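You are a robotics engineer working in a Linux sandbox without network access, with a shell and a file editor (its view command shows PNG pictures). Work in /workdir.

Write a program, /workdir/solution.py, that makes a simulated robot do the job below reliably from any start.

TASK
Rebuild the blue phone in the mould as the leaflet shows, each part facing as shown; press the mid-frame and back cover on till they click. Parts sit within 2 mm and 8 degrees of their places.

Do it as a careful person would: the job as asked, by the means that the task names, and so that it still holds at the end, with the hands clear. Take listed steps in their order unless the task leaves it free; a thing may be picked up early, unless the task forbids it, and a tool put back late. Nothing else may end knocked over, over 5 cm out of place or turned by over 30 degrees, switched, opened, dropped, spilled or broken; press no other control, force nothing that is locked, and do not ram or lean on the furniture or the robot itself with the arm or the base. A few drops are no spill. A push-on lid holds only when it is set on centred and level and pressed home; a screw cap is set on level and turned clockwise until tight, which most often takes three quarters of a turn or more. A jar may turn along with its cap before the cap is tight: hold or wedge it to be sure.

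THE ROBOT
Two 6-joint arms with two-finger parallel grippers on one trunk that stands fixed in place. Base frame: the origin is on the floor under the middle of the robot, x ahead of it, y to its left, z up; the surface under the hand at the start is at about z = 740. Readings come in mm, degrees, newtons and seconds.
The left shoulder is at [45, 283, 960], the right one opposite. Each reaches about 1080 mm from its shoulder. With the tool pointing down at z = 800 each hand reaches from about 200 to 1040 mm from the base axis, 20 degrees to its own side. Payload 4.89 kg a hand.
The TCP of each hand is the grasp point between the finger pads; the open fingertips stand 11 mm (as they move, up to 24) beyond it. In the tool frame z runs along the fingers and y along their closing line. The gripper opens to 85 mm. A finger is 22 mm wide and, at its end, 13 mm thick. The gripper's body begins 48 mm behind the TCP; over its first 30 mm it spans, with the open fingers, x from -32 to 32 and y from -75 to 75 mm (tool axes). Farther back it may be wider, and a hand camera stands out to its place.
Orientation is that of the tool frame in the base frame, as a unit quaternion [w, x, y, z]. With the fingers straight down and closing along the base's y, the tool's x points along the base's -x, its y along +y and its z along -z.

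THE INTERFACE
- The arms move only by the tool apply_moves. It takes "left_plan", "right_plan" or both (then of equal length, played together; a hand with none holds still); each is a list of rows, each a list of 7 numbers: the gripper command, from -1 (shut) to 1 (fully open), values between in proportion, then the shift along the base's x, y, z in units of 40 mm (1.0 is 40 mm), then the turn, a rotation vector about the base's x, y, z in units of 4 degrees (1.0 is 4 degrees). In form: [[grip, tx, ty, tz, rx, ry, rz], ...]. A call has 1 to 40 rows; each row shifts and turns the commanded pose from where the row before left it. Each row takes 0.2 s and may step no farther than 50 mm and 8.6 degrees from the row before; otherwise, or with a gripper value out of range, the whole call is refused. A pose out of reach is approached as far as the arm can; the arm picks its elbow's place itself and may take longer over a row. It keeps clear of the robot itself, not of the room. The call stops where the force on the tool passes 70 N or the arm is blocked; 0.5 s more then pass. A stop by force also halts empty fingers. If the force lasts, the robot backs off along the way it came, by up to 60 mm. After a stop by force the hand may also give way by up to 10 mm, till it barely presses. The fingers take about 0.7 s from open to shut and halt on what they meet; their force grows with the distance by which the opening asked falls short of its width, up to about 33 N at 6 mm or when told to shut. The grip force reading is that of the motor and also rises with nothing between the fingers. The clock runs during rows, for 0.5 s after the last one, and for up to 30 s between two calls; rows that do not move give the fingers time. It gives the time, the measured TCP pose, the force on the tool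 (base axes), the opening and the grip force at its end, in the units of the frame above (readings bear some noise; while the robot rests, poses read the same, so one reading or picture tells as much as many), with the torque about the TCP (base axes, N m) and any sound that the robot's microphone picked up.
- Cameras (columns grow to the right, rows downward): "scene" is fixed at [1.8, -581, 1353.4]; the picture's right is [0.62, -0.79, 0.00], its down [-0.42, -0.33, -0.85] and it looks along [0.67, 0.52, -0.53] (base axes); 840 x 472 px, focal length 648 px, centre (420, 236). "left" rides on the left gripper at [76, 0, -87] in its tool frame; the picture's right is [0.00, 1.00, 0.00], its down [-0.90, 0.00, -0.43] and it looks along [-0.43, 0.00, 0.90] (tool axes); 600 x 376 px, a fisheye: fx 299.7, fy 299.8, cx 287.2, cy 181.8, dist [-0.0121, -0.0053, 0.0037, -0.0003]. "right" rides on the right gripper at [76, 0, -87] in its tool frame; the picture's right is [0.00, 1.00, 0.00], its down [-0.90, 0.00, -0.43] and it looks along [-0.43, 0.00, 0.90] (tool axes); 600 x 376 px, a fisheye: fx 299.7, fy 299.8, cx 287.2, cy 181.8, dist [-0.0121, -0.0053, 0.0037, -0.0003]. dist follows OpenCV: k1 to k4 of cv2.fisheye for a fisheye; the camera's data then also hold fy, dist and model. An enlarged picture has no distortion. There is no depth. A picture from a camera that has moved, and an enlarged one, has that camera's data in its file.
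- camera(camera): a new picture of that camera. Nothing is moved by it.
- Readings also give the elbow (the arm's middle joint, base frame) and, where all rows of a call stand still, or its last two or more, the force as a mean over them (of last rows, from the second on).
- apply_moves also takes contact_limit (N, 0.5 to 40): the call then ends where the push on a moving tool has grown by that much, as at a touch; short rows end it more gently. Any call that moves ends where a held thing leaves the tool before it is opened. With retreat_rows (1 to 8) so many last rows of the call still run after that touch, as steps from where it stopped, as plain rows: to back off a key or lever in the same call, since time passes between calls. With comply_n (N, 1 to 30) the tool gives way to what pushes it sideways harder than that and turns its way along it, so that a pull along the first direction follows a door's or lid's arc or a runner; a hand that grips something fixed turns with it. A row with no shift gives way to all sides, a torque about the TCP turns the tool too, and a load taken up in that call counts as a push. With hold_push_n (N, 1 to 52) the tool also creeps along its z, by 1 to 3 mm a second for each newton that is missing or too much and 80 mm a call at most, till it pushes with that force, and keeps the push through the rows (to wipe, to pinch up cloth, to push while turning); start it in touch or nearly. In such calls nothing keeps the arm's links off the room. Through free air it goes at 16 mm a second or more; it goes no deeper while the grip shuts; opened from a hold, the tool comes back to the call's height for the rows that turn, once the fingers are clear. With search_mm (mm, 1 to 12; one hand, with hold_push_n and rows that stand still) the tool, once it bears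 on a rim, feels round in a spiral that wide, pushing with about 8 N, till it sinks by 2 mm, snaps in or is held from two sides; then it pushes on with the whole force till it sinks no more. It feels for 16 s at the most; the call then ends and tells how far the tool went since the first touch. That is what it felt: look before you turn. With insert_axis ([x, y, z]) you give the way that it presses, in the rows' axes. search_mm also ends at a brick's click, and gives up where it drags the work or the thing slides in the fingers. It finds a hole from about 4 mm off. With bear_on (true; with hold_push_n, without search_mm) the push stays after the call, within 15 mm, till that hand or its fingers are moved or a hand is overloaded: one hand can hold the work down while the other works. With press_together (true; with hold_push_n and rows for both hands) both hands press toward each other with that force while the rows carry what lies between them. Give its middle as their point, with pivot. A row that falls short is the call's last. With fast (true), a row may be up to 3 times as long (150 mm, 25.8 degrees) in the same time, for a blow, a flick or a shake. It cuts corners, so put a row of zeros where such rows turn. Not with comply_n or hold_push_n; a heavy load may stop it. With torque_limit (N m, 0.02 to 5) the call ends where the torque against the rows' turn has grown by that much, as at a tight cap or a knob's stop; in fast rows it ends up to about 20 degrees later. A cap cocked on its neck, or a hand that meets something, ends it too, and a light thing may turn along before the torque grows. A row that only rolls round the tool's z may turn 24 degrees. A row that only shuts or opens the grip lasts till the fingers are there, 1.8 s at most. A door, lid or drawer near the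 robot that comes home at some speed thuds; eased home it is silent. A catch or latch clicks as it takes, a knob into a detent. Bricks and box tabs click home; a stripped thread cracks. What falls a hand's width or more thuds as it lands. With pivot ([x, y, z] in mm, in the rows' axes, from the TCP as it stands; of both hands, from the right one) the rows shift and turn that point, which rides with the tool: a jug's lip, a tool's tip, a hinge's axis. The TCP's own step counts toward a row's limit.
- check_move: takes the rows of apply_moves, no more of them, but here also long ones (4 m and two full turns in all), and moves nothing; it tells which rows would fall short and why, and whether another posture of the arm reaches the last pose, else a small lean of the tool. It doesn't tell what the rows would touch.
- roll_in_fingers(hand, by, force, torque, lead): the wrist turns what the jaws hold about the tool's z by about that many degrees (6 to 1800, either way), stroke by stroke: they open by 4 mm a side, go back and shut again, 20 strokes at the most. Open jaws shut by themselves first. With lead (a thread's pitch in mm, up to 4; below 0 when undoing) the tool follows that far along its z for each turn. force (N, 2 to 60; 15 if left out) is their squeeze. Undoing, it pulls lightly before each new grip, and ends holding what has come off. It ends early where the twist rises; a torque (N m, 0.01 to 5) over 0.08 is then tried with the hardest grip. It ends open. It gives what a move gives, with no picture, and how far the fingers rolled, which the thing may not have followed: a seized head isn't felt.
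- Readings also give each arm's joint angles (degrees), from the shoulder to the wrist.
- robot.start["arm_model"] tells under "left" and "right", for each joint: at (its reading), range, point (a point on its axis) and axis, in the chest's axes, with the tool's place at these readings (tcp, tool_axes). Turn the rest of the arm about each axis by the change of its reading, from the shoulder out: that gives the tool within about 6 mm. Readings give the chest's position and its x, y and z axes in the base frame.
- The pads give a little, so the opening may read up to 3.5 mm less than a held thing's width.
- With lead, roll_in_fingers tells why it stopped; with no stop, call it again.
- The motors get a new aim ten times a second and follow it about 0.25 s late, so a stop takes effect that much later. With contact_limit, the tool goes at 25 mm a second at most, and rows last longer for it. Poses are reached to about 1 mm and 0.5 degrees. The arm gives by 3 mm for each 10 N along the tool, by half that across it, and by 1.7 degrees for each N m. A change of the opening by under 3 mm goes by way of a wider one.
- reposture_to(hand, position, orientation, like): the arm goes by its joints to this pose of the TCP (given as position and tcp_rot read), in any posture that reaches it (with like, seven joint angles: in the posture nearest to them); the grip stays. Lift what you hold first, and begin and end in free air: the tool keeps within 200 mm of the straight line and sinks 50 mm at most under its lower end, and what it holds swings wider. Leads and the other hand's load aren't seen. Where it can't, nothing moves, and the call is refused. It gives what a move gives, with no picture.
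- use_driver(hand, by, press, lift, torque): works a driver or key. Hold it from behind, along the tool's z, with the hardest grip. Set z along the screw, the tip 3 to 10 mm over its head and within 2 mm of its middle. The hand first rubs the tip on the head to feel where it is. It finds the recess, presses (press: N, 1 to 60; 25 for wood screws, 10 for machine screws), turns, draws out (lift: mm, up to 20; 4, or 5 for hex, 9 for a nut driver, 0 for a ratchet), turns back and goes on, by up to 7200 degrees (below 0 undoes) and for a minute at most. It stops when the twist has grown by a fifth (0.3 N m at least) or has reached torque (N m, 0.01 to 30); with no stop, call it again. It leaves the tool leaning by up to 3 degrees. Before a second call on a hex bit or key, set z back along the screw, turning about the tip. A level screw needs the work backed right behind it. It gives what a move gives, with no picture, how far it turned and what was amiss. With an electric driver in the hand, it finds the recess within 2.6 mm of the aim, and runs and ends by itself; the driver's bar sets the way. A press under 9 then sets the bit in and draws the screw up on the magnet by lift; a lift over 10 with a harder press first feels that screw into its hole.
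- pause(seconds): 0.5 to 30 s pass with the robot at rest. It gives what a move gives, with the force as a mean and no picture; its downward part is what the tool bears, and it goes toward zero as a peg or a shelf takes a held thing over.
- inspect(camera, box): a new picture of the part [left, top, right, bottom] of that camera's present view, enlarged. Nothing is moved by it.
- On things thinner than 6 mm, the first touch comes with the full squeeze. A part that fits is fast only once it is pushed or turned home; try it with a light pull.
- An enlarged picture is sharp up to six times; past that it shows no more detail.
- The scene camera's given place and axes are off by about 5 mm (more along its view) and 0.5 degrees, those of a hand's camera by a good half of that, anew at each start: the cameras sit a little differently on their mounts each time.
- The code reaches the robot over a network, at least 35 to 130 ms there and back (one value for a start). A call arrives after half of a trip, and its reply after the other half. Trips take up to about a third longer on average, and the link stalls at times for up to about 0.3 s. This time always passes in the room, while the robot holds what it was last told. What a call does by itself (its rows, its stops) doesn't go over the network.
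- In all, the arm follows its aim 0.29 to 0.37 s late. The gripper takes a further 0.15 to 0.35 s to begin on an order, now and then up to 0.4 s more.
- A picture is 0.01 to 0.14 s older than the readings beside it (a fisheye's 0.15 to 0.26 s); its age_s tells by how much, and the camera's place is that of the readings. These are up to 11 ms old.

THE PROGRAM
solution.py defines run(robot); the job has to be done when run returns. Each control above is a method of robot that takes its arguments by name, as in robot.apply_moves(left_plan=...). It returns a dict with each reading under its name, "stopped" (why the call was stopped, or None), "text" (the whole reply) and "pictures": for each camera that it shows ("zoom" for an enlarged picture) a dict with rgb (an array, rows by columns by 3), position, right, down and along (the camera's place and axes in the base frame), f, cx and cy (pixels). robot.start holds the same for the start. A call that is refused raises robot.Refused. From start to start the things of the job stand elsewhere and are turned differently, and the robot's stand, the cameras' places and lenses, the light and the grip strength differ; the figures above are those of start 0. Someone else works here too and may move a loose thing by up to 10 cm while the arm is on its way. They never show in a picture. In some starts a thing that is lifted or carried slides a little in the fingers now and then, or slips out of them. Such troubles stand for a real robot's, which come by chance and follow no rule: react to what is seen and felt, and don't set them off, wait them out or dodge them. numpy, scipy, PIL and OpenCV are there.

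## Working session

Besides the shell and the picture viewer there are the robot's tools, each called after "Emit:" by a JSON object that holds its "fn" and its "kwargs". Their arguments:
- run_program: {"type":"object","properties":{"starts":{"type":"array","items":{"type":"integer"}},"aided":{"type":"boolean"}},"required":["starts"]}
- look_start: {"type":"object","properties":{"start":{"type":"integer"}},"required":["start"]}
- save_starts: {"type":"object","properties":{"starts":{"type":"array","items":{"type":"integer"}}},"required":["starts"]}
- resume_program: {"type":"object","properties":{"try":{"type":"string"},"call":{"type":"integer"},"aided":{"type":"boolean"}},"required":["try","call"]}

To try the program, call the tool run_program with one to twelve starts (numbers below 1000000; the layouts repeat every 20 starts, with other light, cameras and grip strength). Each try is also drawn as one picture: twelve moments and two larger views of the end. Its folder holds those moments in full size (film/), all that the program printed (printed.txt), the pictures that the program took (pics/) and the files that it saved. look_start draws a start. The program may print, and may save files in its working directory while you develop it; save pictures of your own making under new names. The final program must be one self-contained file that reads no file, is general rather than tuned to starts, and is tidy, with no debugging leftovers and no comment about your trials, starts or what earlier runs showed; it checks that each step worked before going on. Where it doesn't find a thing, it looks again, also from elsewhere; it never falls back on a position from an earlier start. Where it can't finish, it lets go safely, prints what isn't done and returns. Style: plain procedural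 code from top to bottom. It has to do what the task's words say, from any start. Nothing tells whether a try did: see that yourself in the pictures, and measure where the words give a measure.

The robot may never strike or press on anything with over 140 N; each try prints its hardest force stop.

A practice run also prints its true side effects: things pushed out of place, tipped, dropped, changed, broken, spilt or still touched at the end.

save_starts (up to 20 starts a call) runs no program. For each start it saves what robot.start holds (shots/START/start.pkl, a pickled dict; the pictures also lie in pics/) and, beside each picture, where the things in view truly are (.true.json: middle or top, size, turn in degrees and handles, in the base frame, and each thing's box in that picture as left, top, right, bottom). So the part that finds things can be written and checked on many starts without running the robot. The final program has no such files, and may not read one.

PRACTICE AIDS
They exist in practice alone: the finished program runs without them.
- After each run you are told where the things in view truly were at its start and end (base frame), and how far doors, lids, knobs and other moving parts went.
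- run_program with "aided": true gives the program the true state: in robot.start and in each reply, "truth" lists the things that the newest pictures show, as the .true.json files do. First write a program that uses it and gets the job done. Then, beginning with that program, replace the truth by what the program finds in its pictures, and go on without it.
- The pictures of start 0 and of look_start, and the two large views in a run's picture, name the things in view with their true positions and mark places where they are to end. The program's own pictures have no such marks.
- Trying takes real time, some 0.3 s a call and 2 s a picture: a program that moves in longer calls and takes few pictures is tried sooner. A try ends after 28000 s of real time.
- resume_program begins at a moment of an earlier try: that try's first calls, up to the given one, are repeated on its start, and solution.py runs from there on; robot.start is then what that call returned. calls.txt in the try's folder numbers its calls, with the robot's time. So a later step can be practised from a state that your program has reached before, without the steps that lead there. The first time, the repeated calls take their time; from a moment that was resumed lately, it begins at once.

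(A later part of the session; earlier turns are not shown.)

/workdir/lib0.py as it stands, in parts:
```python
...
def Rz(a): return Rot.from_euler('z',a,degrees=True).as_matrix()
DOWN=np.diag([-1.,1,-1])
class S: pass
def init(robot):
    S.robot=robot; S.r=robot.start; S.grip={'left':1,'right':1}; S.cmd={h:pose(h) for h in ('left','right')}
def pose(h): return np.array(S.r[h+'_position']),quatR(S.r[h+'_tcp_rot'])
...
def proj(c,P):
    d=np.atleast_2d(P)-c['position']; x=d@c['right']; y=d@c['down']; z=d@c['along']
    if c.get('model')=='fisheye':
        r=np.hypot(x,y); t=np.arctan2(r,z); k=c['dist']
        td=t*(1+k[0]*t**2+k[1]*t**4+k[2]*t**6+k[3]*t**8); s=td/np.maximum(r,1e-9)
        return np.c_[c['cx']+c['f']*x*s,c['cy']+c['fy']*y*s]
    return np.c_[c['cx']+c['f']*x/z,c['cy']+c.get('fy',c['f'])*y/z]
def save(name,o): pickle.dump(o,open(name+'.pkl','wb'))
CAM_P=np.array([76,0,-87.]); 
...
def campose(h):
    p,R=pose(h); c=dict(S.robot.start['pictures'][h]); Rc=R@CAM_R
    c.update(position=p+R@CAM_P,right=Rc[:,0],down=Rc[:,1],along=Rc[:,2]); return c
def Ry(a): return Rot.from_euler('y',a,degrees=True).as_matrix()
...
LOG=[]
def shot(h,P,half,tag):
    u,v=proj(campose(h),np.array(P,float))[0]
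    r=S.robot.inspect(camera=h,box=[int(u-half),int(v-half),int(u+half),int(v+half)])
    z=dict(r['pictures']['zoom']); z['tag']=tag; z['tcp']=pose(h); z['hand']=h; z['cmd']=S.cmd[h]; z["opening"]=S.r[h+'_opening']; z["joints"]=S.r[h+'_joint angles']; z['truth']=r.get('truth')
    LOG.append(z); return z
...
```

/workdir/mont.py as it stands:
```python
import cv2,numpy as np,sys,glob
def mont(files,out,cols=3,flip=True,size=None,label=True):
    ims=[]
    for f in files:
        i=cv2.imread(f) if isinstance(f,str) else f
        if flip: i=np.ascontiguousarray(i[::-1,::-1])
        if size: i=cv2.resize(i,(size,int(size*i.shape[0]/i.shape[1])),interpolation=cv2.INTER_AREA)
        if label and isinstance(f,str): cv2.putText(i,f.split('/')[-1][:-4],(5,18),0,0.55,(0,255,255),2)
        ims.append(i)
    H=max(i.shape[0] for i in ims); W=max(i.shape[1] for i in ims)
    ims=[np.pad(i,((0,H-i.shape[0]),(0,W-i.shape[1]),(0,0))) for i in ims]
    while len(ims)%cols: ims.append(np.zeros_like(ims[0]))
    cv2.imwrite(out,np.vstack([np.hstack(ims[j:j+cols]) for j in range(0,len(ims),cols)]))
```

View /workdir/v/a.png

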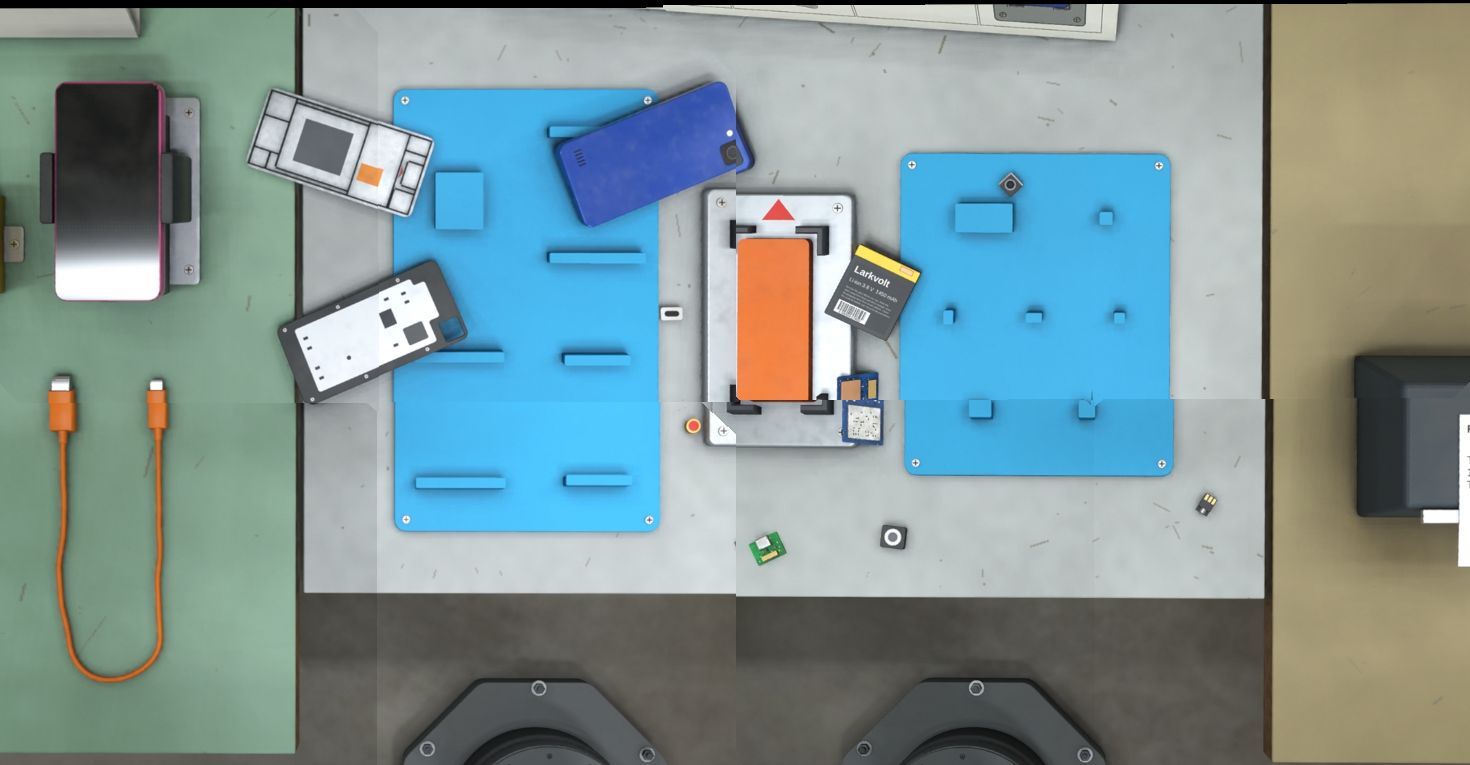

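```bash
cd /workdir; cat m5.py m6.py m_mould.py | cut -c1-420; python -c "
from eng import *
from mont import mont
L=pickle.load(open('runs/006_start0/log.pkl','rb'))
tags=[]
for z in L:
    if z['tag'] not in tags: tags.append(z['tag'])
print(tags)
ims=[]
for t in tags:
    if t in('rep','finger'): continue
    V=[z for z in L if z['tag']==t]
    ims+= [V[0]['rgb'][...,::-1].copy(),V[2]['rgb'][...,::-1].copy()]
mont(ims,'v/a.png',6,size=280)
"
```

```text
from eng import *
from mont import mont
import json
np.set_printoptions(suppress=True,precision=2,linewidth=200)
LL=pickle.load(open('runs/006_start0/log.pkl','rb'))
HE=T6(np.array([-0.3,-4.7,-5.5,-0.07,0.08,-0.1]))
TR={t['name']:t for t in json.load(open('shots/0/pics/000_left.true.json'))['things']}
NAMES=dict(frame='pocketed screen frame',board='blue logic board',jack='headphone jack module',ear='silver earpiece module',cam='square rear camera',spk='black and white loudspeaker',port='green port board',motor='round vibration motor',batt='yellow-banded battery',mid='small mid-frame',cover='blue back cover')
def views(k): return [z for z in LL if z['tag']==NAMES[k]]
def init(k,az):
    t=TR[NAMES[k]]; a=np.radians(az)
    return T(t['centre'])@T(rv=t['tilt']*np.array([np.cos(a),np.sin(a),0]))@T(rv=[0,0,t['yaw']])@T([0,0,-t['size'][2]/2])
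if __name__=='__main__':
    out={}; ims=[]
    for k in NAMES:
        t=TR[NAMES[k]]; V=views(k); w,l,h=t['size']
        if k=='frame': V=V[::3]
        hh={'board':1.2,'port':1.2,'frame':2.5,'cam':3}.get(k,h)
        model=[(rect(0,0,w,l,1),0,hh,(50,50,50),'tb')]; I,F=sampling(model,2); P,Tn=points(model,I,F)
        best=None
        for az in (range(0,360,15) if t['tilt'] else [0]):
            O=init(k,az); sc=0
            for z in V:
                m=match(z,inv(camT(z)@HE)@O,model,P,Tn,2); sc+=(m['ok']*m['w']/(1+(m['off']/5)**2)).sum()
            if best is None or sc>best[0]: best=sc,az,O
        out[k]=best[2]; print(k,best[1])
        s=560/(max(w,l)+6); ext=(-300/s,300/s,-300/s,300/s)
        ims.append(grid(ortho(V[0],inv(camT(V[0])@HE)@best[2],h if k not in('frame',) else 2.5,ext,s),ext,s,10 if l>60 else 5 if l>20 else 2))
    pickle.dump(out,open('init.pkl','wb'))
    mont(ims[1:7],'v/a.png',flip=False); mont(ims[7:]+ims[:1],'v/b.png',flip=False)
from m5 import *
import sys
INIT=pickle.load(open('init.pkl','rb'))
K=(45,45,48); GOLD=(205,170,90); SIL=(170,170,170); WH=(220,220,220)
# x,y,w,h,r,z1,base(index of prism it stands on or None),decal?,colour,flags
SPEC=dict(
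 jack=[(0,-1.7,9,9.9,.5,3.6,None,0,K,'tb'),(0,4.9,9,3.2,0,.6,None,0,K,'tb'),(-2.8,-4.5,1.9,4.1,0,0,0,1,GOLD,'t'),(0,-4.5,1.9,4.1,0,0,0,1,GOLD,'t'),(2.8,-4.5,1.9,4.1,0,0,0,1,GOLD,'t'),(0,4.9,3.6,3.2,0,3.2,1,0,SIL,'')],
 ear=[(0,0,14.6,8.6,1.4,3.6,None,0,SIL,'tb'),(0,0,9.9,3.9,1.9,0,0,1,(35,35,35),'t')],
 cam=[(0,0,12,12,.8,3.6,None,0,(70,70,70),'tb'),(0,0,7.3,7.3,9,5,0,0,(80,85,90),'t'),(0,0,5.5,5.5,9,0,1,1,(25,25,25),'t'),(0,0,2.2,2.2,9,0,2,1,(45,50,100),'t')],
 spk=[(0,0,14.9,16,1.4,3.6,None,0,K,'tb'),(0,0,11.1,11.1,9,0,0,1,WH,'t'),(0,0,6.3,6.3,9,0,1,1,(90,95,105),'t')],
 port=[(0,0,20.5,16,.8,.9,None,0,(35,130,55),'tb'),(0,-4.5,8.4,7,0,3.6,0,0,SIL,'tb'),(0,5.3,10.9,3,0,2.5,0,0,GOLD,'t')],
 motor=[(0,0,9.6,9.6,9,3.4,None,0,(190,150,60),'tb'),(0,0,7,7,9,0,0,1,(200,50,45),'t')],
 board=[(0,0,49.5,26,1,.9,None,0,(25,65,130),'tb'),(-11.5,0,21.5,20.5,.5,3.8,0,0,SIL,'tb'),(14.5,4.5,15,12,.7,3.3,0,0,(190,135,100),'tb'),(14.5,-8.5,12,5,.4,3.3,0,0,GOLD,'t')],
 batt=[(0,0,44,50,1,4,None,0,K,'tb'),(0,21.4,43.6,7,0,0,0,1,(215,175,35),'t'),(13,22,8.8,3.3,0,0,1,1,(195,140,105),'t'),(-6.3,-17,22,8.5,0,0,0,1,WH,'t')],
 mid=[(0,0,56,118,5,5.5,None,0,K,'tb'),(0,-4,44,85,1.5,0,0,1,(170,175,180),'t'),(-5,41.5,25,8,1.5,0,0,1,(170,175,180),'t'),(11.7,26.7,12,13.7,1,0,1,1,(70,70,72),'t'),(-4,13.7,10.8,8.7,0,0,1,1,K,'t'),(18.7,49.5,13.3,13.3,2,0,0,1,(120,120,120),'')],
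 cover=[(0,0,59.5,121.5,6.5,8,None,0,(40,55,150),'tb'),(18,49,15,15,3,0,0,1,K,'t'),(5.5,52,4.2,4.2,9,0,0,1,(230,225,190),'t'),(18,49,8.8,8.8,9,0,1,1,(90,90,100),'t'),(18,49,6.6,6.6,9,0,3,1,(30,30,35),'t')],
)
def mk(k):
    sp=SPEC[k]; par={}; free=[]
    for i,s in enumerate(sp):
        for n,v in zip('xywhrz',s[:6]):
            par[f'{n}{i}']=v
            if s[9]=='' or (i==0 and n in 'xy') or (n=='z' and s[7]) or (n=='r' and (s[4]==9 or s[4]<1.2)) or (n=='h' and s[4]==9): continue
            free.append(f'{n}{i}')
    def build(p):
        m=[]
        for i,s in enumerate(sp):
            x,y,w,h,r,z=[p[f'{n}{i}'] for n in 'xywhrz']
            z0=0 if s[6] is None else m[s[6]][2]
            poly=disc(x,y,w) if s[4]==9 else rect(x,y,w,h,min(r,min(w,h)/2-.02),2)
            m.append((poly,z0,z0+.03 if s[7] else z,s[8],s[9]))
        return m
    return par,free,build
def align(V,Ms,model,sp,R=3):
    I,F=sampling(model,sp); P,Tn=points(model,I,F); out=[]
    for z,M in zip(V,Ms):
        best=(-1,M)
        for dx in np.arange(-R,R+.1,.5):
            for dy in np.arange(-R,R+.1,.5):
                M2=T([dx,dy,0])@M; m=match(z,M2,model,P,Tn,.5); sc=(m['ok']*m['w']).sum()
                if sc>best[0]: best=sc,M2
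        out.append(best[1])
    return out
if __name__=='__main__':
  ims=[]
  for k in sys.argv[1:]:
    V=views(k); par,free,build=mk(k); big=par['w0']>30
    O=INIT[k]; sp=2 if big else .5
    Ms=[inv(camT(z)@HE)@O for z in V]; pri=Ms
    Ms=align(V,Ms,build(par),sp*2.5,2.5)
    print(k)
    for rep in range(2):
        par,Ms,ms=fit(V,build,par,free,Ms,[(1.5 if big else .7,0)]*2+[(1 if big else .5,1)]*2+[(.5 if big else .3,1)]*3,sp=sp,prior=pri,verbose=rep)
        Os=[camT(z)@HE@M for z,M in zip(V,Ms)]; O=O@T6(np.mean([v6(inv(O)@o) for o in Os],0)); pri=[inv(camT(z)@HE)@O for z in V]
    print('pose',v6(O),'scatter',np.std([v6(inv(O)@o) for o in Os],0))
    pickle.dump((par,Ms),open(f'fit_{k}.pkl','wb'))
    for i in (0,1,3,5):
        im=draw(V[i],ms[i],1 if big else 2); c=(ms[i]['uv'].mean(0)*(1 if big else 2)).astype(int); im=np.pad(im,((300,300),(300,300),(0,0))); ims.append(im[c[1]+75:c[1]+525,c[0]+75:c[0]+525].copy())
  mont(ims,'v/a.png',cols=4,size=360)
from eng import *
from mont import mont
L=pickle.load(open('runs/005_start0/log.pkl','rb'))[:19]
def build(p):
    m=[(rect(0,0,p['W'],p['L'],5),-9,0,(170,170,175),'t'),(rect(0,0,p['pw'],p['pl'],p['pr']),0,p['ph'],(210,100,45),'tb'),
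       (np.array([[p['tw']/2,p['t0']],[0,p['t1']],[-p['tw']/2,p['t0']]]),0,.05,(205,45,45),'t')]
    for sx in (-1,1):
        for sy in (-1,1):
            m.append((rect(sx*(p['ox']+p['ix'])/2,sy*(p['oy']+p['ey'])/2,p['ox']-p['ix'],p['oy']-p['ey']),0,p['lh'],(60,60,64)))
            m.append((rect(sx*(p['ox']+p['ex'])/2,sy*(p['oy']+p['iy'])/2,p['ox']-p['ex'],p['oy']-p['iy']),0,p['lh'],(60,60,64)))
    return m
par=dict(W=90.5,L=164,pw=44,pl=107.5,pr=3.5,ph=6,tw=21,t0=65.4,t1=78.7,ox=31.8,ix=28.3,oy=61.6,iy=58.3,ey=43.7,ex=14,lh=8)
O=T([598,2,749],[0,0,-90])
if __name__=='__main__':
    Ms=[inv(camT(z))@O for z in L]
    b0=lambda p:[q[:4]+('',) if i not in (1,2) else q for i,q in enumerate(build(p))]
    par,Ms,ms=fit(L,b0,par,['pw','pl','t0','t1','tw'],Ms,[(7,0),(6,0),(5,0),(4,0),(3,0)],sp=1.5,prior=Ms)
    par,Ms,ms=fit(L,b0,par,['pw','t0','t1','tw','ph'],Ms,[(4,0),(3,0),(2,0),(2,1),(1,1),(1,1)],sp=1.5)
    par,Ms,ms=fit(L,build,par,[k for k in par if k!='pl'],Ms,[(1.5,1),(1,1),(1,1),(.7,1),(.5,1),(.5,1),(.4,1)],sp=1.5)
    mont([draw(L[i],ms[i]) for i in (0,1,2,5,8,14)],'v/a.png')
    pickle.dump((par,Ms),open('mould_fit.pkl','wb'))
    from scipy.optimize import least_squares
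    import lib0
    CAM=np.eye(4); CAM[:3,:3]=lib0.CAM_R; CAM[:3,3]=lib0.CAM_P
    def tcp(z):
        M=np.eye(4); M[:3,3]=z['tcp'][0]; M[:3,:3]=z['tcp'][1]; return M@CAM
    for name,fn in (('picture',camT),('tcp',tcp)):
        def res(x):
            out=[]
            for z,M in zip(L,Ms):
                M=M.copy(); M[:3,3]*=1+x[12]/100
                E=O@T6(x[6:12])@inv(M)@inv(T6(x[:6])); C=fn(z); 
                out.append(np.r_[(E@inv(CAM))[:3,3]-(C@inv(CAM))[:3,3],v6(inv(C)@E)[3:]*6])
            return np.ravel(out)
        r=least_squares(res,np.zeros(13)); print(name,r.x.round(2)); R=r.fun.reshape(-1,6)/[1,1,1,6,6,6]; print(R.std(0).round(2)); print(R.round(2))
['rep', 'mould', 'finger', 'pocketed screen frame', 'small mid-frame', 'blue back cover', 'yellow-banded battery', 'blue logic board', 'silver earpiece module', 'round vibration motor', 'green port board', 'black and white loudspeaker', 'square rear camera', 'headphone jack module']
```

View /workdir/v/a.png

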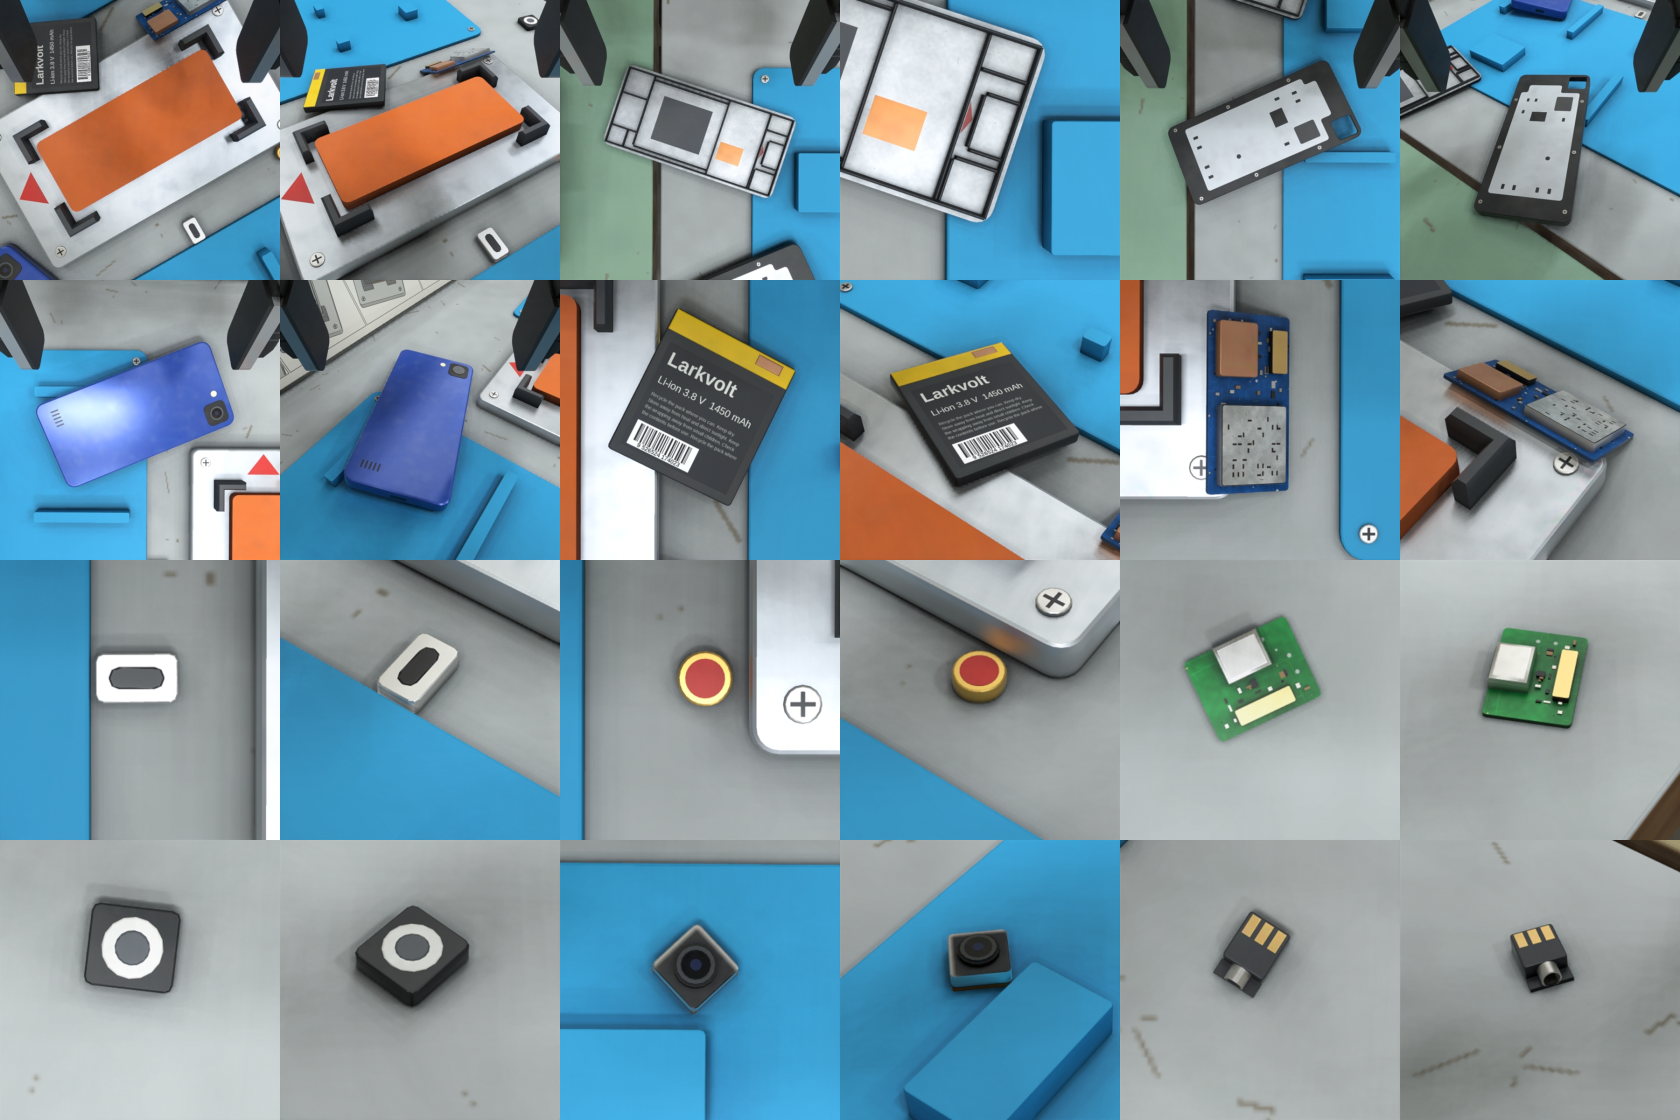

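```bash
cd /workdir; cat > collect.py <<'EOF'
NAMES=dict(frame='pocketed screen frame',board='blue logic board',jack='headphone jack module',ear='silver earpiece module',cam='square rear camera',spk='black and white loudspeaker',port='green port board',motor='round vibration motor',batt='yellow-banded battery',mid='small mid-frame',cover='blue back cover')
TR={}
def note(r):
    t=r.get('truth') or []
    if isinstance(t,dict): t=t.get('things',[])
    for x in t: TR[x['name']]=x
def both(pl,pr,R):
    plans={}
    n=1
    for h,p in (('left',pl),('right',pr)):
        p0,R0=S.cmd[h]; n=int(max(n,np.ceil(np.linalg.norm(p-p0)/48),np.ceil(np.linalg.norm(Rot.from_matrix(R@R0.T).as_rotvec(degrees=True))/8)))
    for h,p in (('left',pl),('right',pr)):
        p0,R0=S.cmd[h]; plans[h+'_plan']=[[1.,*map(float,(p-p0)/n/40),*map(float,Rot.from_matrix(R@R0.T).as_rotvec(degrees=True)/n/4)]]*n+[[1,0,0,0,0,0,0]]
        S.cmd[h]=p,R
    S.r=S.robot.apply_moves(**plans)
def tile(h,P,hx,hy,tag):
    uv=proj(campose(h),np.array(P)+[[a*hx,b*hy,0] for a in (-1,0,1) for b in (-1,0,1)])
    box=[*np.maximum(0,uv.min(0)).astype(int).tolist(),*np.minimum([600,376],uv.max(0)).astype(int).tolist()]
    r=S.robot.inspect(camera=h,box=box); note(r)
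    z=dict(r['pictures']['zoom']); z.update(tag=tag,tcp=pose(h),hand=h,cmd=S.cmd[h],opening=S.r[h+'_opening'],box=box); LOG.append(z); return z
YAW={'left':0,'right':0}
def goto(h,p,yaw):
    p0,R0=S.cmd[h]; d=np.array(p)-p0; dy=yaw-YAW[h]; n=int(max(1,np.ceil(np.linalg.norm(d)/45),np.ceil(abs(dy)/8)))
    rows=[[1.,*map(float,d/n/40),0,0,float(dy/n/4)]]*n+[[1,0,0,0,0,0,0]]
    for i in range(0,len(rows),40): S.r=S.robot.apply_moves(**{h+'_plan':rows[i:i+40]})
    S.cmd[h]=np.array(p,float),Rz(yaw)@DOWN; YAW[h]=yaw
    if S.r['stopped']: print('stopped',S.r['stopped'])
def neutral(h,P):
    s=1 if h=='left' else -1; d=np.array(P[:2])-[60,420*s]
    return np.degrees(np.arctan2(d[1],d[0])+s*np.arcsin(min(1,127/np.linalg.norm(d))))
def look(h,P,yaw,dist,ang,half,tag):
    R=Rz(yaw)@DOWN; a=np.radians(ang); cam=np.array(P)+R@[dist*np.sin(a),0,-dist*np.cos(a)]
    goto(h,cam-R@CAM_P,yaw); shot(h,P,max(50,min(180,300*half/dist)),tag)
def run(robot):
    init(robot); note(robot.start)
    R=Ry(16)@DOWN; best=(0,None)
    for x in (430,670):
        cl=np.array([x,270,1200.]); cr=np.array([x,-210,1200.])
        both(cl-R@CAM_P,cr-R@CAM_P,R)
        for h,c in (('left',cl),('right',cr)):
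            for dy in (-120,120): tile(h,[x,c[1]+dy,745],128,128,'tile')
    xs=np.arange(300,800.); ys=np.arange(-200,260.); X,Y=np.meshgrid(xs,ys); P=np.c_[X.ravel(),Y.ravel(),np.full(X.size,756)]; m=np.zeros(X.shape,np.uint8)
    for z in LOG:
        uv=proj(z,P).reshape(*X.shape,2).astype(np.float32); im=cv2.remap(z['rgb'],uv[...,0],uv[...,1],cv2.INTER_LINEAR).astype(float)
        m|=(im[...,0]>1.6*im[...,1])&(im[...,1]>1.3*im[...,2])&(im[...,0]>100)
    n,lab,st,ce=cv2.connectedComponentsWithStats(m); k=1+st[1:,4].argmax(); mould=np.array([300+ce[k][0],-200+ce[k][1],756]); print(mould,st[k])
    park={'left':np.array([450,600,1050.]),'right':np.array([450,-600,1050.])}
    both(park['left'],park['right'],DOWN)
    rng=np.random.default_rng(int(mould[0]*100))
    for h in ('left','right'):
        n0=neutral(h,mould)
        for dy in (-90,0,90): look(h,mould,n0+dy,240,13,95,'mould')
        for k,name in NAMES.items():
            t=TR.get(name)
            if t is None: print('no truth',k); continue
            c=np.array(t['centre'])
            if (c[1]>mould[1])!=(h=='left'): continue
            big=max(t['size'])/2; n0=neutral(h,c)
            look(h,c+np.r_[rng.normal(0,3,2),0],n0,175+big,11,big*1.15+22,k)
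            g=min((t['yaw']+90*i for i in range(-6,7)),key=lambda a:abs(a-n0-90*rng.choice([-1,1])*0-60))
            look(h,c,g,170+big*.8,26-big/8,big*1.15+22,k)
        p=S.cmd[h][0].copy(); p[2]=950; goto(h,p,YAW[h]); goto(h,park[h],0)
    for z in LOG:
        z['rgb']=cv2.imencode('.png',z['rgb'])[1]; z.pop('truth',None)
    save('log',(LOG,TR,mould))
EOF
cat lib0.py collect.py > solution.py; df -h /workdir | tail -1
```

```text
/dev/vda        252G  1.8G   80G   3% /
```

Emit:
{"fn": "run_program", "kwargs": {"starts": [2], "aided": true}}

```text
start 2: the program crashed; ended at 12 s after 13 calls; force stops 0; side effects: none; picture: runs/008_start2/film.png
truly, at the start (base frame, mm): pocketed screen frame middle [473.0, 130.0, 751.0], turned -53.0 degrees; blue logic board middle [630.0, 1.0, 751.0], turned -21.0 degrees; headphone jack module middle [674.0, 154.0, 745.0], turned 63.0 degrees; silver earpiece module middle [752.0, -70.0, 742.0], turned 159.0 degrees; square rear camera middle [741.0, -177.0, 743.0], turned -38.0 degrees; black and white loudspeaker middle [729.0, -115.0, 742.0], turned 142.0 degrees; green port board middle [734.0, 86.0, 742.0], turned -10.0 degrees; round vibration motor middle [647.0, -181.0, 745.0], turned -40.0 degrees; yellow-banded battery middle [603.0, 294.0, 745.0], turned 148.0 degrees; small mid-frame middle [464.0, 327.0, 745.0], turned -93.0 degrees; blue back cover middle [737.0, 227.0, 750.0], turned 178.0 degrees; label middle [471.0, -390.0, 815.0], turned -90.0 degrees; label feeder middle [511.0, -390.0, 777.0], turned -90.0 degrees; orange narrow plug middle [527.0, 468.0, 743.0], turned -90.0 degrees; orange wide plug middle [527.0, 532.0, 744.0], turned -90.0 degrees; white narrow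 plug middle [527.0, 598.0, 743.0], turned -90.0 degrees
truly, at the end (base frame, mm): pocketed screen frame middle [473.0, 130.0, 751.0], turned -53.0 degrees; blue logic board middle [630.0, 1.0, 751.0], turned -21.0 degrees; headphone jack module middle [674.0, 154.0, 745.0], turned 63.0 degrees; silver earpiece module middle [752.0, -70.0, 742.0], turned 159.0 degrees; square rear camera middle [741.0, -177.0, 743.0], turned -38.0 degrees; black and white loudspeaker middle [729.0, -115.0, 742.0], turned 142.0 degrees; green port board middle [734.0, 86.0, 742.0], turned -10.0 degrees; round vibration motor middle [647.0, -181.0, 745.0], turned -40.0 degrees; yellow-banded battery middle [603.0, 294.0, 745.0], turned 148.0 degrees; small mid-frame middle [464.0, 327.0, 745.0], turned -93.0 degrees; blue back cover middle [737.0, 227.0, 750.0], turned 178.0 degrees; leaflet middle [888.0, 52.0, 873.0], turned -89.0 degrees; mailer left outer wall middle [445.0, -582.0, 741.0], turned to -0.0 degrees (shut 90.0, open 0.0); mailer left wall top middle [445.0, -550.0, 741.0], turned to 0.0 degrees (shut 90.0, open 0.0); label middle [471.0, -390.0, 815.0], turned -90.0 degrees; mailer left back ear middle [529.0, -590.0, 741.0], turned to 0.0 degrees (shut 90.0, open 0.0)
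truly, parts that move: mailer left outer wall turns from 90 (shut) to 0 (open) degrees: -0 at the start, -0 to -0 on the way, -0 at the end; mailer left wall top turns from 90 (shut) to 0 (open) degrees: 0 at the start, 0 to 0 on the way, 0 at the end; mailer left back ear turns from 90 (shut) to 0 (open) degrees: 0 at the start, 0 to 0 on the way, 0 at the end
[588.79207363  49.94628099 756.        ] [ 231  227  116   47 5324]
Traceback (most recent call last):
  File "solution.py", line 99, in run
    for dy in (-90,0,90): look(h,mould,n0+dy,240,13,95,'mould')
                          ~~~~^^^^^^^^^^^^^^^^^^^^^^^^^^^^^^^^^
  File "solution.py", line 80, in look
    goto(h,cam-R@CAM_P,yaw); shot(h,P,max(50,min(180,300*half/dist)),tag)
                             ~~~~^^^^^^^^^^^^^^^^^^^^^^^^^^^^^^^^^^^^^^^^
  File "solution.py", line 41, in shot
    r=S.robot.inspect(camera=h,box=[int(u-half),int(v-half),int(u+half),int(v+half)])
Refused: -1 is not a number from 0 to 376
```

```bash
cd /workdir; python - <<'EOF'
s=open('lib0.py').read()
s=s.replace("    r=S.robot.inspect(camera=h,box=[int(u-half)","    u=np.clip(u,half,600-half); v=np.clip(v,half,376-half)\n    r=S.robot.inspect(camera=h,box=[int(u-half)")
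open('lib0.py','w').write(s)
EOF
cat lib0.py collect.py > solution.py
```

```text
(no output)
```

Emit:
{"fn": "run_program", "kwargs": {"starts": [1,2,3,8,13,19], "aided": true}}

```text
start 1: the program ran to its end; ended at 93 s after 71 calls; force stops 0; side effects: none; picture: runs/009_start1/film.png
truly, at the start (base frame, mm): pocketed screen frame middle [403.0, 238.0, 754.0], turned -79.0 degrees; blue logic board middle [617.0, -191.0, 742.0], turned -41.0 degrees; headphone jack module middle [425.0, 173.0, 744.0], turned 15.0 degrees; silver earpiece module middle [542.0, 32.0, 742.0], turned -163.0 degrees; square rear camera middle [648.0, 78.0, 743.0], turned 15.0 degrees; black and white loudspeaker middle [408.0, -34.0, 745.0], turned 121.0 degrees; green port board middle [367.0, -82.0, 742.0], turned 154.0 degrees; round vibration motor middle [468.0, 143.0, 751.0], turned -139.0 degrees; yellow-banded battery middle [581.0, 92.0, 750.0], turned 126.0 degrees; small mid-frame middle [403.0, 407.0, 745.0], turned 135.0 degrees; blue back cover middle [542.0, 301.0, 753.0], turned 1.0 degrees; orange narrow plug middle [427.0, 518.0, 743.0], turned -90.0 degrees; orange wide plug middle [427.0, 582.0, 744.0], turned -90.0 degrees; leaflet middle [786.0, 100.0, 873.0], turned -90.0 degrees; orange test lead middle [321.0, 550.0, 742.0]; label feeder middle [411.0, -340.0, 777.0], turned -90.0 degrees
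truly, at the end (base frame, mm): pocketed screen frame middle [403.0, 238.0, 754.0], turned -79.0 degrees; blue logic board middle [617.0, -191.0, 742.0], turned -41.0 degrees; headphone jack module middle [425.0, 173.0, 744.0], turned 15.0 degrees; silver earpiece module middle [542.0, 32.0, 742.0], turned -163.0 degrees; square rear camera middle [648.0, 78.0, 743.0], turned 15.0 degrees; black and white loudspeaker middle [408.0, -34.0, 745.0], turned 121.0 degrees; green port board middle [367.0, -82.0, 742.0], turned 154.0 degrees; round vibration motor middle [468.0, 143.0, 751.0], turned -139.0 degrees; yellow-banded battery middle [581.0, 92.0, 750.0], turned 126.0 degrees; small mid-frame middle [403.0, 407.0, 745.0], turned 135.0 degrees; blue back cover middle [542.0, 301.0, 753.0], turned 1.0 degrees; orange wide plug middle [427.0, 582.0, 744.0], turned -90.0 degrees; white narrow plug middle [427.0, 648.0, 743.0], turned -90.0 degrees; mailer back wall middle [431.0, -655.0, 741.0], turned to -0.0 degrees (shut 90.0, open 0.0); mailer left back ear middle [429.0, -540.0, 741.0], turned to 0.0 degrees (shut 90.0, open 0.0); orange narrow plug middle [427.0, 518.0, 743.0], turned -90.0 degrees
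truly, parts that move: mailer back wall turns from 90 (shut) to 0 (open) degrees: -0 at the start, -0 to -0 on the way, -0 at the end; mailer left back ear turns from 90 (shut) to 0 (open) degrees: 0 at the start, 0 to 0 on the way, 0 at the end; mailer lid turns from 90 (shut) to 0 (open) degrees: -0 at the start, -0 to -0 on the way, -0 at the end; mailer left lid wing turns from 90 (shut) to 0 (open) degrees: 0 at the start, 0 to 0 on the way, 0 at the end
[490.8771693   95.71249518 756.        ] [ 135  273  112   48 5186]

start 2: the program ran to its end; ended at 98 s after 71 calls; force stops 0; side effects: none; picture: runs/009_start2/film.png
truly, at the start (base frame, mm): pocketed screen frame middle [473.0, 130.0, 751.0], turned -53.0 degrees; blue logic board middle [630.0, 1.0, 751.0], turned -21.0 degrees; headphone jack module middle [674.0, 154.0, 745.0], turned 63.0 degrees; silver earpiece module middle [752.0, -70.0, 742.0], turned 159.0 degrees; square rear camera middle [741.0, -177.0, 743.0], turned -38.0 degrees; black and white loudspeaker middle [729.0, -115.0, 742.0], turned 142.0 degrees; green port board middle [734.0, 86.0, 742.0], turned -10.0 degrees; round vibration motor middle [647.0, -181.0, 745.0], turned -40.0 degrees; yellow-banded battery middle [603.0, 294.0, 745.0], turned 148.0 degrees; small mid-frame middle [464.0, 327.0, 745.0], turned -93.0 degrees; blue back cover middle [737.0, 227.0, 750.0], turned 178.0 degrees; label middle [471.0, -390.0, 815.0], turned -90.0 degrees; label feeder middle [511.0, -390.0, 777.0], turned -90.0 degrees; orange narrow plug middle [527.0, 468.0, 743.0], turned -90.0 degrees; orange wide plug middle [527.0, 532.0, 744.0], turned -90.0 degrees; white narrow plug middle [527.0,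 598.0, 743.0], turned -90.0 degrees
truly, at the end (base frame, mm): pocketed screen frame middle [473.0, 130.0, 751.0], turned -53.0 degrees; blue logic board middle [630.0, 1.0, 751.0], turned -21.0 degrees; headphone jack module middle [674.0, 154.0, 745.0], turned 63.0 degrees; silver earpiece module middle [752.0, -70.0, 742.0], turned 159.0 degrees; square rear camera middle [741.0, -177.0, 743.0], turned -38.0 degrees; black and white loudspeaker middle [729.0, -115.0, 742.0], turned 142.0 degrees; green port board middle [734.0, 86.0, 742.0], turned -10.0 degrees; round vibration motor middle [647.0, -181.0, 745.0], turned -40.0 degrees; yellow-banded battery middle [603.0, 294.0, 745.0], turned 148.0 degrees; small mid-frame middle [464.0, 327.0, 745.0], turned -93.0 degrees; blue back cover middle [737.0, 227.0, 750.0], turned 178.0 degrees; mailer left outer wall middle [445.0, -582.0, 741.0], turned to -0.0 degrees (shut 90.0, open 0.0); mailer left wall top middle [445.0, -550.0, 741.0], turned to 0.0 degrees (shut 90.0, open 0.0); label middle [471.0, -390.0, 815.0], turned -90.0 degrees; white narrow plug middle [527.0, 598.0, 743.0], turned -90.0 degrees; mailer left back ear middle [529.0, -590.0, 741.0], turned to 0.0 degrees (shut 90.0, open 0.0)
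truly, parts that move: mailer left outer wall turns from 90 (shut) to 0 (open) degrees: -0 at the start, -0 to -0 on the way, -0 at the end; mailer left wall top turns from 90 (shut) to 0 (open) degrees: 0 at the start, 0 to 0 on the way, 0 at the end; mailer left back ear turns from 90 (shut) to 0 (open) degrees: 0 at the start, 0 to 0 on the way, 0 at the end; mailer left inner wall turns from 90 (shut) to 0 (open) degrees: 0 at the start, 0 to 0 on the way, 0 at the end
[588.7285204   49.93758225 756.        ] [ 231  227  115   47 5319]

start 3: the program ran to its end; ended at 99 s after 71 calls; force stops 0; side effects: none; picture: runs/009_start3/film.png
truly, at the start (base frame, mm): pocketed screen frame middle [488.0, 279.0, 749.0], turned 57.0 degrees; blue logic board middle [408.0, 33.0, 742.0], turned 14.0 degrees; headphone jack module middle [393.0, -186.0, 742.0], turned 12.0 degrees; silver earpiece module middle [652.0, -306.0, 742.0], turned 88.0 degrees; square rear camera middle [723.0, -42.0, 743.0], turned -129.0 degrees; black and white loudspeaker middle [722.0, 2.0, 742.0], turned -27.0 degrees; green port board middle [705.0, -208.0, 742.0], turned 99.0 degrees; round vibration motor middle [418.0, -157.0, 742.0], turned 83.0 degrees; yellow-banded battery middle [676.0, 241.0, 745.0], turned -131.0 degrees; small mid-frame middle [658.0, -2.0, 743.0], turned 0.0 degrees; blue back cover middle [566.0, 102.0, 754.0], turned 19.0 degrees; orange narrow plug middle [477.0, 418.0, 743.0], turned -90.0 degrees; orange wide plug middle [477.0, 482.0, 744.0], turned -90.0 degrees; white narrow plug middle [477.0, 548.0, 743.0], turned -90.0 degrees; label middle [421.0, -440.0, 815.0], turned -90.0 degrees; orange test lead middle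 [371.0, 450.0, 742.0]
truly, at the end (base frame, mm): pocketed screen frame middle [488.0, 279.0, 749.0], turned 57.0 degrees; blue logic board middle [408.0, 33.0, 742.0], turned 14.0 degrees; headphone jack module middle [393.0, -186.0, 742.0], turned 12.0 degrees; silver earpiece module middle [652.0, -306.0, 742.0], turned 88.0 degrees; square rear camera middle [723.0, -42.0, 743.0], turned -129.0 degrees; black and white loudspeaker middle [722.0, 2.0, 742.0], turned -27.0 degrees; green port board middle [705.0, -208.0, 742.0], turned 99.0 degrees; round vibration motor middle [418.0, -157.0, 742.0], turned 83.0 degrees; yellow-banded battery middle [676.0, 241.0, 745.0], turned -131.0 degrees; small mid-frame middle [658.0, -2.0, 743.0], turned 0.0 degrees; blue back cover middle [566.0, 102.0, 754.0], turned 19.0 degrees; label middle [421.0, -440.0, 815.0], turned -90.0 degrees; white narrow plug middle [477.0, 548.0, 743.0], turned -90.0 degrees; mailer left back ear middle [479.0, -640.0, 741.0], turned to 0.0 degrees (shut 90.0, open 0.0); mailer left wall top middle [395.0, -600.0, 741.0], turned to 0.0 degrees (shut 90.0, open 0.0); mailer left inner wall middle [395.0, -568.0, 741.0], turned to 0.0 degrees (shut 90.0, open 0.0)
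truly, parts that move: mailer left back ear turns from 90 (shut) to 0 (open) degrees: 0 at the start, 0 to 0 on the way, 0 at the end; mailer left wall top turns from 90 (shut) to 0 (open) degrees: 0 at the start, 0 to 0 on the way, 0 at the end; mailer left outer wall turns from 90 (shut) to 0 (open) degrees: -0 at the start, -0 to -0 on the way, -0 at the end; mailer left inner wall turns from 90 (shut) to 0 (open) degrees: 0 at the start, 0 to 0 on the way, 0 at the end
[539.11733833   2.55051546 756.        ] [ 181  179  116   48 5335]

start 8: the program ran to its end; ended at 99 s after 71 calls; force stops 0; side effects: none; picture: runs/009_start8/film.png
truly, at the start (base frame, mm): pocketed screen frame middle [390.0, -51.0, 748.0], turned 135.0 degrees; blue logic board middle [485.0, 113.0, 742.0], turned -2.0 degrees; headphone jack module middle [667.0, -112.0, 742.0], turned -15.0 degrees; silver earpiece module middle [389.0, 56.0, 742.0], turned 147.0 degrees; square rear camera middle [526.0, -122.0, 746.0], turned -25.0 degrees; black and white loudspeaker middle [686.0, -158.0, 742.0], turned 37.0 degrees; green port board middle [484.0, -182.0, 749.0], turned 36.0 degrees; round vibration motor middle [522.0, 215.0, 745.0], turned -41.0 degrees; yellow-banded battery middle [603.0, 107.0, 744.0], turned 175.0 degrees; small mid-frame middle [399.0, 355.0, 745.0], turned -4.0 degrees; blue back cover middle [545.0, 361.0, 744.0], turned 96.0 degrees; label feeder middle [411.0, -390.0, 777.0], turned -90.0 degrees; label middle [371.0, -390.0, 815.0], turned -90.0 degrees; leaflet middle [769.0, 126.0, 873.0], turned -90.0 degrees; orange narrow plug middle [427.0, 468.0, 743.0], turned -90.0 degrees; mailer left lid wing middle [516.0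, -602.0, 741.0], turned to 0.0 degrees (shut 90.0, open 0.0)
truly, at the end (base frame, mm): pocketed screen frame middle [390.0, -51.0, 748.0], turned 135.0 degrees; blue logic board middle [485.0, 113.0, 742.0], turned -2.0 degrees; headphone jack module middle [667.0, -112.0, 742.0], turned -15.0 degrees; silver earpiece module middle [389.0, 56.0, 742.0], turned 147.0 degrees; square rear camera middle [526.0, -122.0, 746.0], turned -25.0 degrees; black and white loudspeaker middle [686.0, -158.0, 742.0], turned 37.0 degrees; green port board middle [484.0, -182.0, 749.0], turned 36.0 degrees; round vibration motor middle [522.0, 215.0, 745.0], turned -41.0 degrees; yellow-banded battery middle [603.0, 107.0, 744.0], turned 175.0 degrees; small mid-frame middle [399.0, 355.0, 745.0], turned -4.0 degrees; blue back cover middle [545.0, 361.0, 744.0], turned 96.0 degrees; mailer left back ear middle [429.0, -590.0, 741.0], turned to 0.0 degrees (shut 90.0, open 0.0); white narrow plug middle [427.0, 598.0, 743.0], turned -90.0 degrees; mailer left lid wing middle [516.0, -602.0, 741.0], turned to 0.0 degrees (shut 90.0, open 0.0); orange wide plug middle [427.0, 532.0, 744.0], turned -90.0 degrees; mailer back wall middle [431.0, -705.0, 741.0], turned to -0.0 degrees (shut 90.0, open 0.0)
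truly, parts that move: mailer left lid wing turns from 90 (shut) to 0 (open) degrees: 0 at the start, 0 to 0 on the way, 0 at the end; mailer left back ear turns from 90 (shut) to 0 (open) degrees: 0 at the start, 0 to 0 on the way, 0 at the end; mailer back wall turns from 90 (shut) to 0 (open) degrees: -0 at the start, -0 to -0 on the way, -0 at the end; mailer left outer wall turns from 90 (shut) to 0 (open) degrees: -0 at the start, -0 to -0 on the way, -0 at the end
[489.29392142  49.81708673 756.        ] [ 132  226  117   48 5396]

start 13: the program ran to its end; ended at 105 s after 71 calls; force stops 0; side effects: none; picture: runs/009_start13/film.png
truly, at the start (base frame, mm): pocketed screen frame middle [369.0, -158.0, 745.0], turned -6.0 degrees; blue logic board middle [391.0, 56.0, 751.0], turned -129.0 degrees; headphone jack module middle [440.0, -241.0, 745.0], turned 5.0 degrees; silver earpiece module middle [444.0, 17.0, 742.0], turned 48.0 degrees; square rear camera middle [466.0, -82.0, 752.0], turned -133.0 degrees; black and white loudspeaker middle [532.0, -259.0, 745.0], turned -94.0 degrees; green port board middle [358.0, -339.0, 742.0], turned -99.0 degrees; round vibration motor middle [568.0, -315.0, 745.0], turned 0.0 degrees; yellow-banded battery middle [345.0, 167.0, 748.0], turned -132.0 degrees; small mid-frame middle [454.0, 236.0, 749.0], turned -174.0 degrees; blue back cover middle [578.0, 188.0, 750.0], turned -94.0 degrees; label middle [371.0, -490.0, 815.0], turned -90.0 degrees; label feeder middle [411.0, -490.0, 777.0], turned -90.0 degrees; orange narrow plug middle [427.0, 368.0, 743.0], turned -90.0 degrees; leaflet middle [775.0, -59.0, 873.0], turned -88.0 degrees; orange wide plug middle [427.0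, 432.0, 744.0], turned -90.0 degrees
truly, at the end (base frame, mm): pocketed screen frame middle [369.0, -158.0, 745.0], turned -6.0 degrees; blue logic board middle [391.0, 56.0, 751.0], turned -129.0 degrees; headphone jack module middle [440.0, -241.0, 745.0], turned 5.0 degrees; silver earpiece module middle [444.0, 17.0, 742.0], turned 48.0 degrees; square rear camera middle [466.0, -82.0, 752.0], turned -133.0 degrees; black and white loudspeaker middle [532.0, -259.0, 745.0], turned -94.0 degrees; green port board middle [358.0, -339.0, 742.0], turned -99.0 degrees; round vibration motor middle [568.0, -315.0, 745.0], turned 0.0 degrees; yellow-banded battery middle [345.0, 167.0, 748.0], turned -132.0 degrees; small mid-frame middle [454.0, 236.0, 749.0], turned -174.0 degrees; blue back cover middle [578.0, 188.0, 750.0], turned -94.0 degrees; label middle [371.0, -490.0, 815.0], turned -90.0 degrees; label feeder middle [411.0, -490.0, 777.0], turned -90.0 degrees; mailer left back ear middle [429.0, -690.0, 741.0], turned to 0.0 degrees (shut 90.0, open 0.0); mailer left inner wall middle [345.0, -618.0, 741.0], turned to 0.0 degrees (shut 90.0, open 0.0); white narrow plug middle [427.0, 498.0, 743.0], turned -90.0 degrees
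truly, parts that move: mailer left back ear turns from 90 (shut) to 0 (open) degrees: 0 at the start, 0 to 0 on the way, 0 at the end; mailer left inner wall turns from 90 (shut) to 0 (open) degrees: 0 at the start, 0 to 0 on the way, 0 at the end; mailer left wall top turns from 90 (shut) to 0 (open) degrees: 0 at the start, 0 to 0 on the way, 0 at the end
[490.38166792 -45.23966942 756.        ] [ 134  130  113   49 5324]

start 19: the program ran to its end; ended at 95 s after 71 calls; force stops 0; side effects: none; picture: runs/009_start19/film.png
truly, at the start (base frame, mm): pocketed screen frame middle [608.0, -1.0, 743.0], turned 176.0 degrees; blue logic board middle [338.0, 30.0, 742.0], turned 95.0 degrees; headphone jack module middle [454.0, 103.0, 749.0], turned -90.0 degrees; silver earpiece module middle [421.0, -1.0, 751.0], turned 99.0 degrees; square rear camera middle [514.0, -176.0, 746.0], turned 78.0 degrees; black and white loudspeaker middle [591.0, -138.0, 745.0], turned 161.0 degrees; green port board middle [365.0, 7.0, 742.0], turned 176.0 degrees; round vibration motor middle [686.0, -250.0, 742.0], turned -125.0 degrees; yellow-banded battery middle [631.0, 171.0, 749.0], turned -179.0 degrees; small mid-frame middle [484.0, 236.0, 748.0], turned -8.0 degrees; blue back cover middle [399.0, -159.0, 747.0], turned -132.0 degrees; label feeder middle [411.0, -440.0, 777.0], turned -90.0 degrees; label middle [371.0, -440.0, 815.0], turned -90.0 degrees; leaflet middle [786.0, 8.0, 873.0], turned -91.0 degrees; orange narrow plug middle [427.0, 418.0, 743.0], turned -90.0 degrees; orange wide plug middle [427.0, 482.0, 744.0], turned -90.0 degrees
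truly, at the end (base frame, mm): pocketed screen frame middle [608.0, -1.0, 743.0], turned 176.0 degrees; blue logic board middle [338.0, 30.0, 742.0], turned 95.0 degrees; headphone jack module middle [454.0, 103.0, 749.0], turned -90.0 degrees; silver earpiece module middle [421.0, -1.0, 751.0], turned 99.0 degrees; square rear camera middle [514.0, -176.0, 746.0], turned 78.0 degrees; black and white loudspeaker middle [591.0, -138.0, 745.0], turned 161.0 degrees; green port board middle [365.0, 7.0, 742.0], turned 176.0 degrees; round vibration motor middle [686.0, -250.0, 742.0], turned -125.0 degrees; yellow-banded battery middle [631.0, 171.0, 749.0], turned -179.0 degrees; small mid-frame middle [484.0, 236.0, 748.0], turned -8.0 degrees; blue back cover middle [399.0, -159.0, 747.0], turned -132.0 degrees; label middle [371.0, -440.0, 815.0], turned -90.0 degrees; white narrow plug middle [427.0, 548.0, 743.0], turned -90.0 degrees; mailer left back ear middle [429.0, -640.0, 741.0], turned to 0.0 degrees (shut 90.0, open 0.0); label feeder middle [411.0, -440.0, 777.0], turned -90.0 degrees; mailer left lid wing middle [516.0, -652.0, 741.0], turned to 0.0 degrees (shut 90.0, open 0.0)
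truly, parts that move: mailer left back ear turns from 90 (shut) to 0 (open) degrees: 0 at the start, 0 to 0 on the way, 0 at the end; mailer left lid wing turns from 90 (shut) to 0 (open) degrees: 0 at the start, 0 to 0 on the way, 0 at the end; mailer left wall top turns from 90 (shut) to 0 (open) degrees: 0 at the start, 0 to 0 on the way, 0 at the end
[489.07043542   4.72685693 756.        ] [ 131  181  116   49 5466]
```

```bash
cd /workdir; ls runs
```

```text
002_start0
003_start0
004_start0
005_start0
006_start0
007_start0
007_start1
008_start2
009_start1
009_start13
009_start19
009_start2
009_start3
009_start8
```

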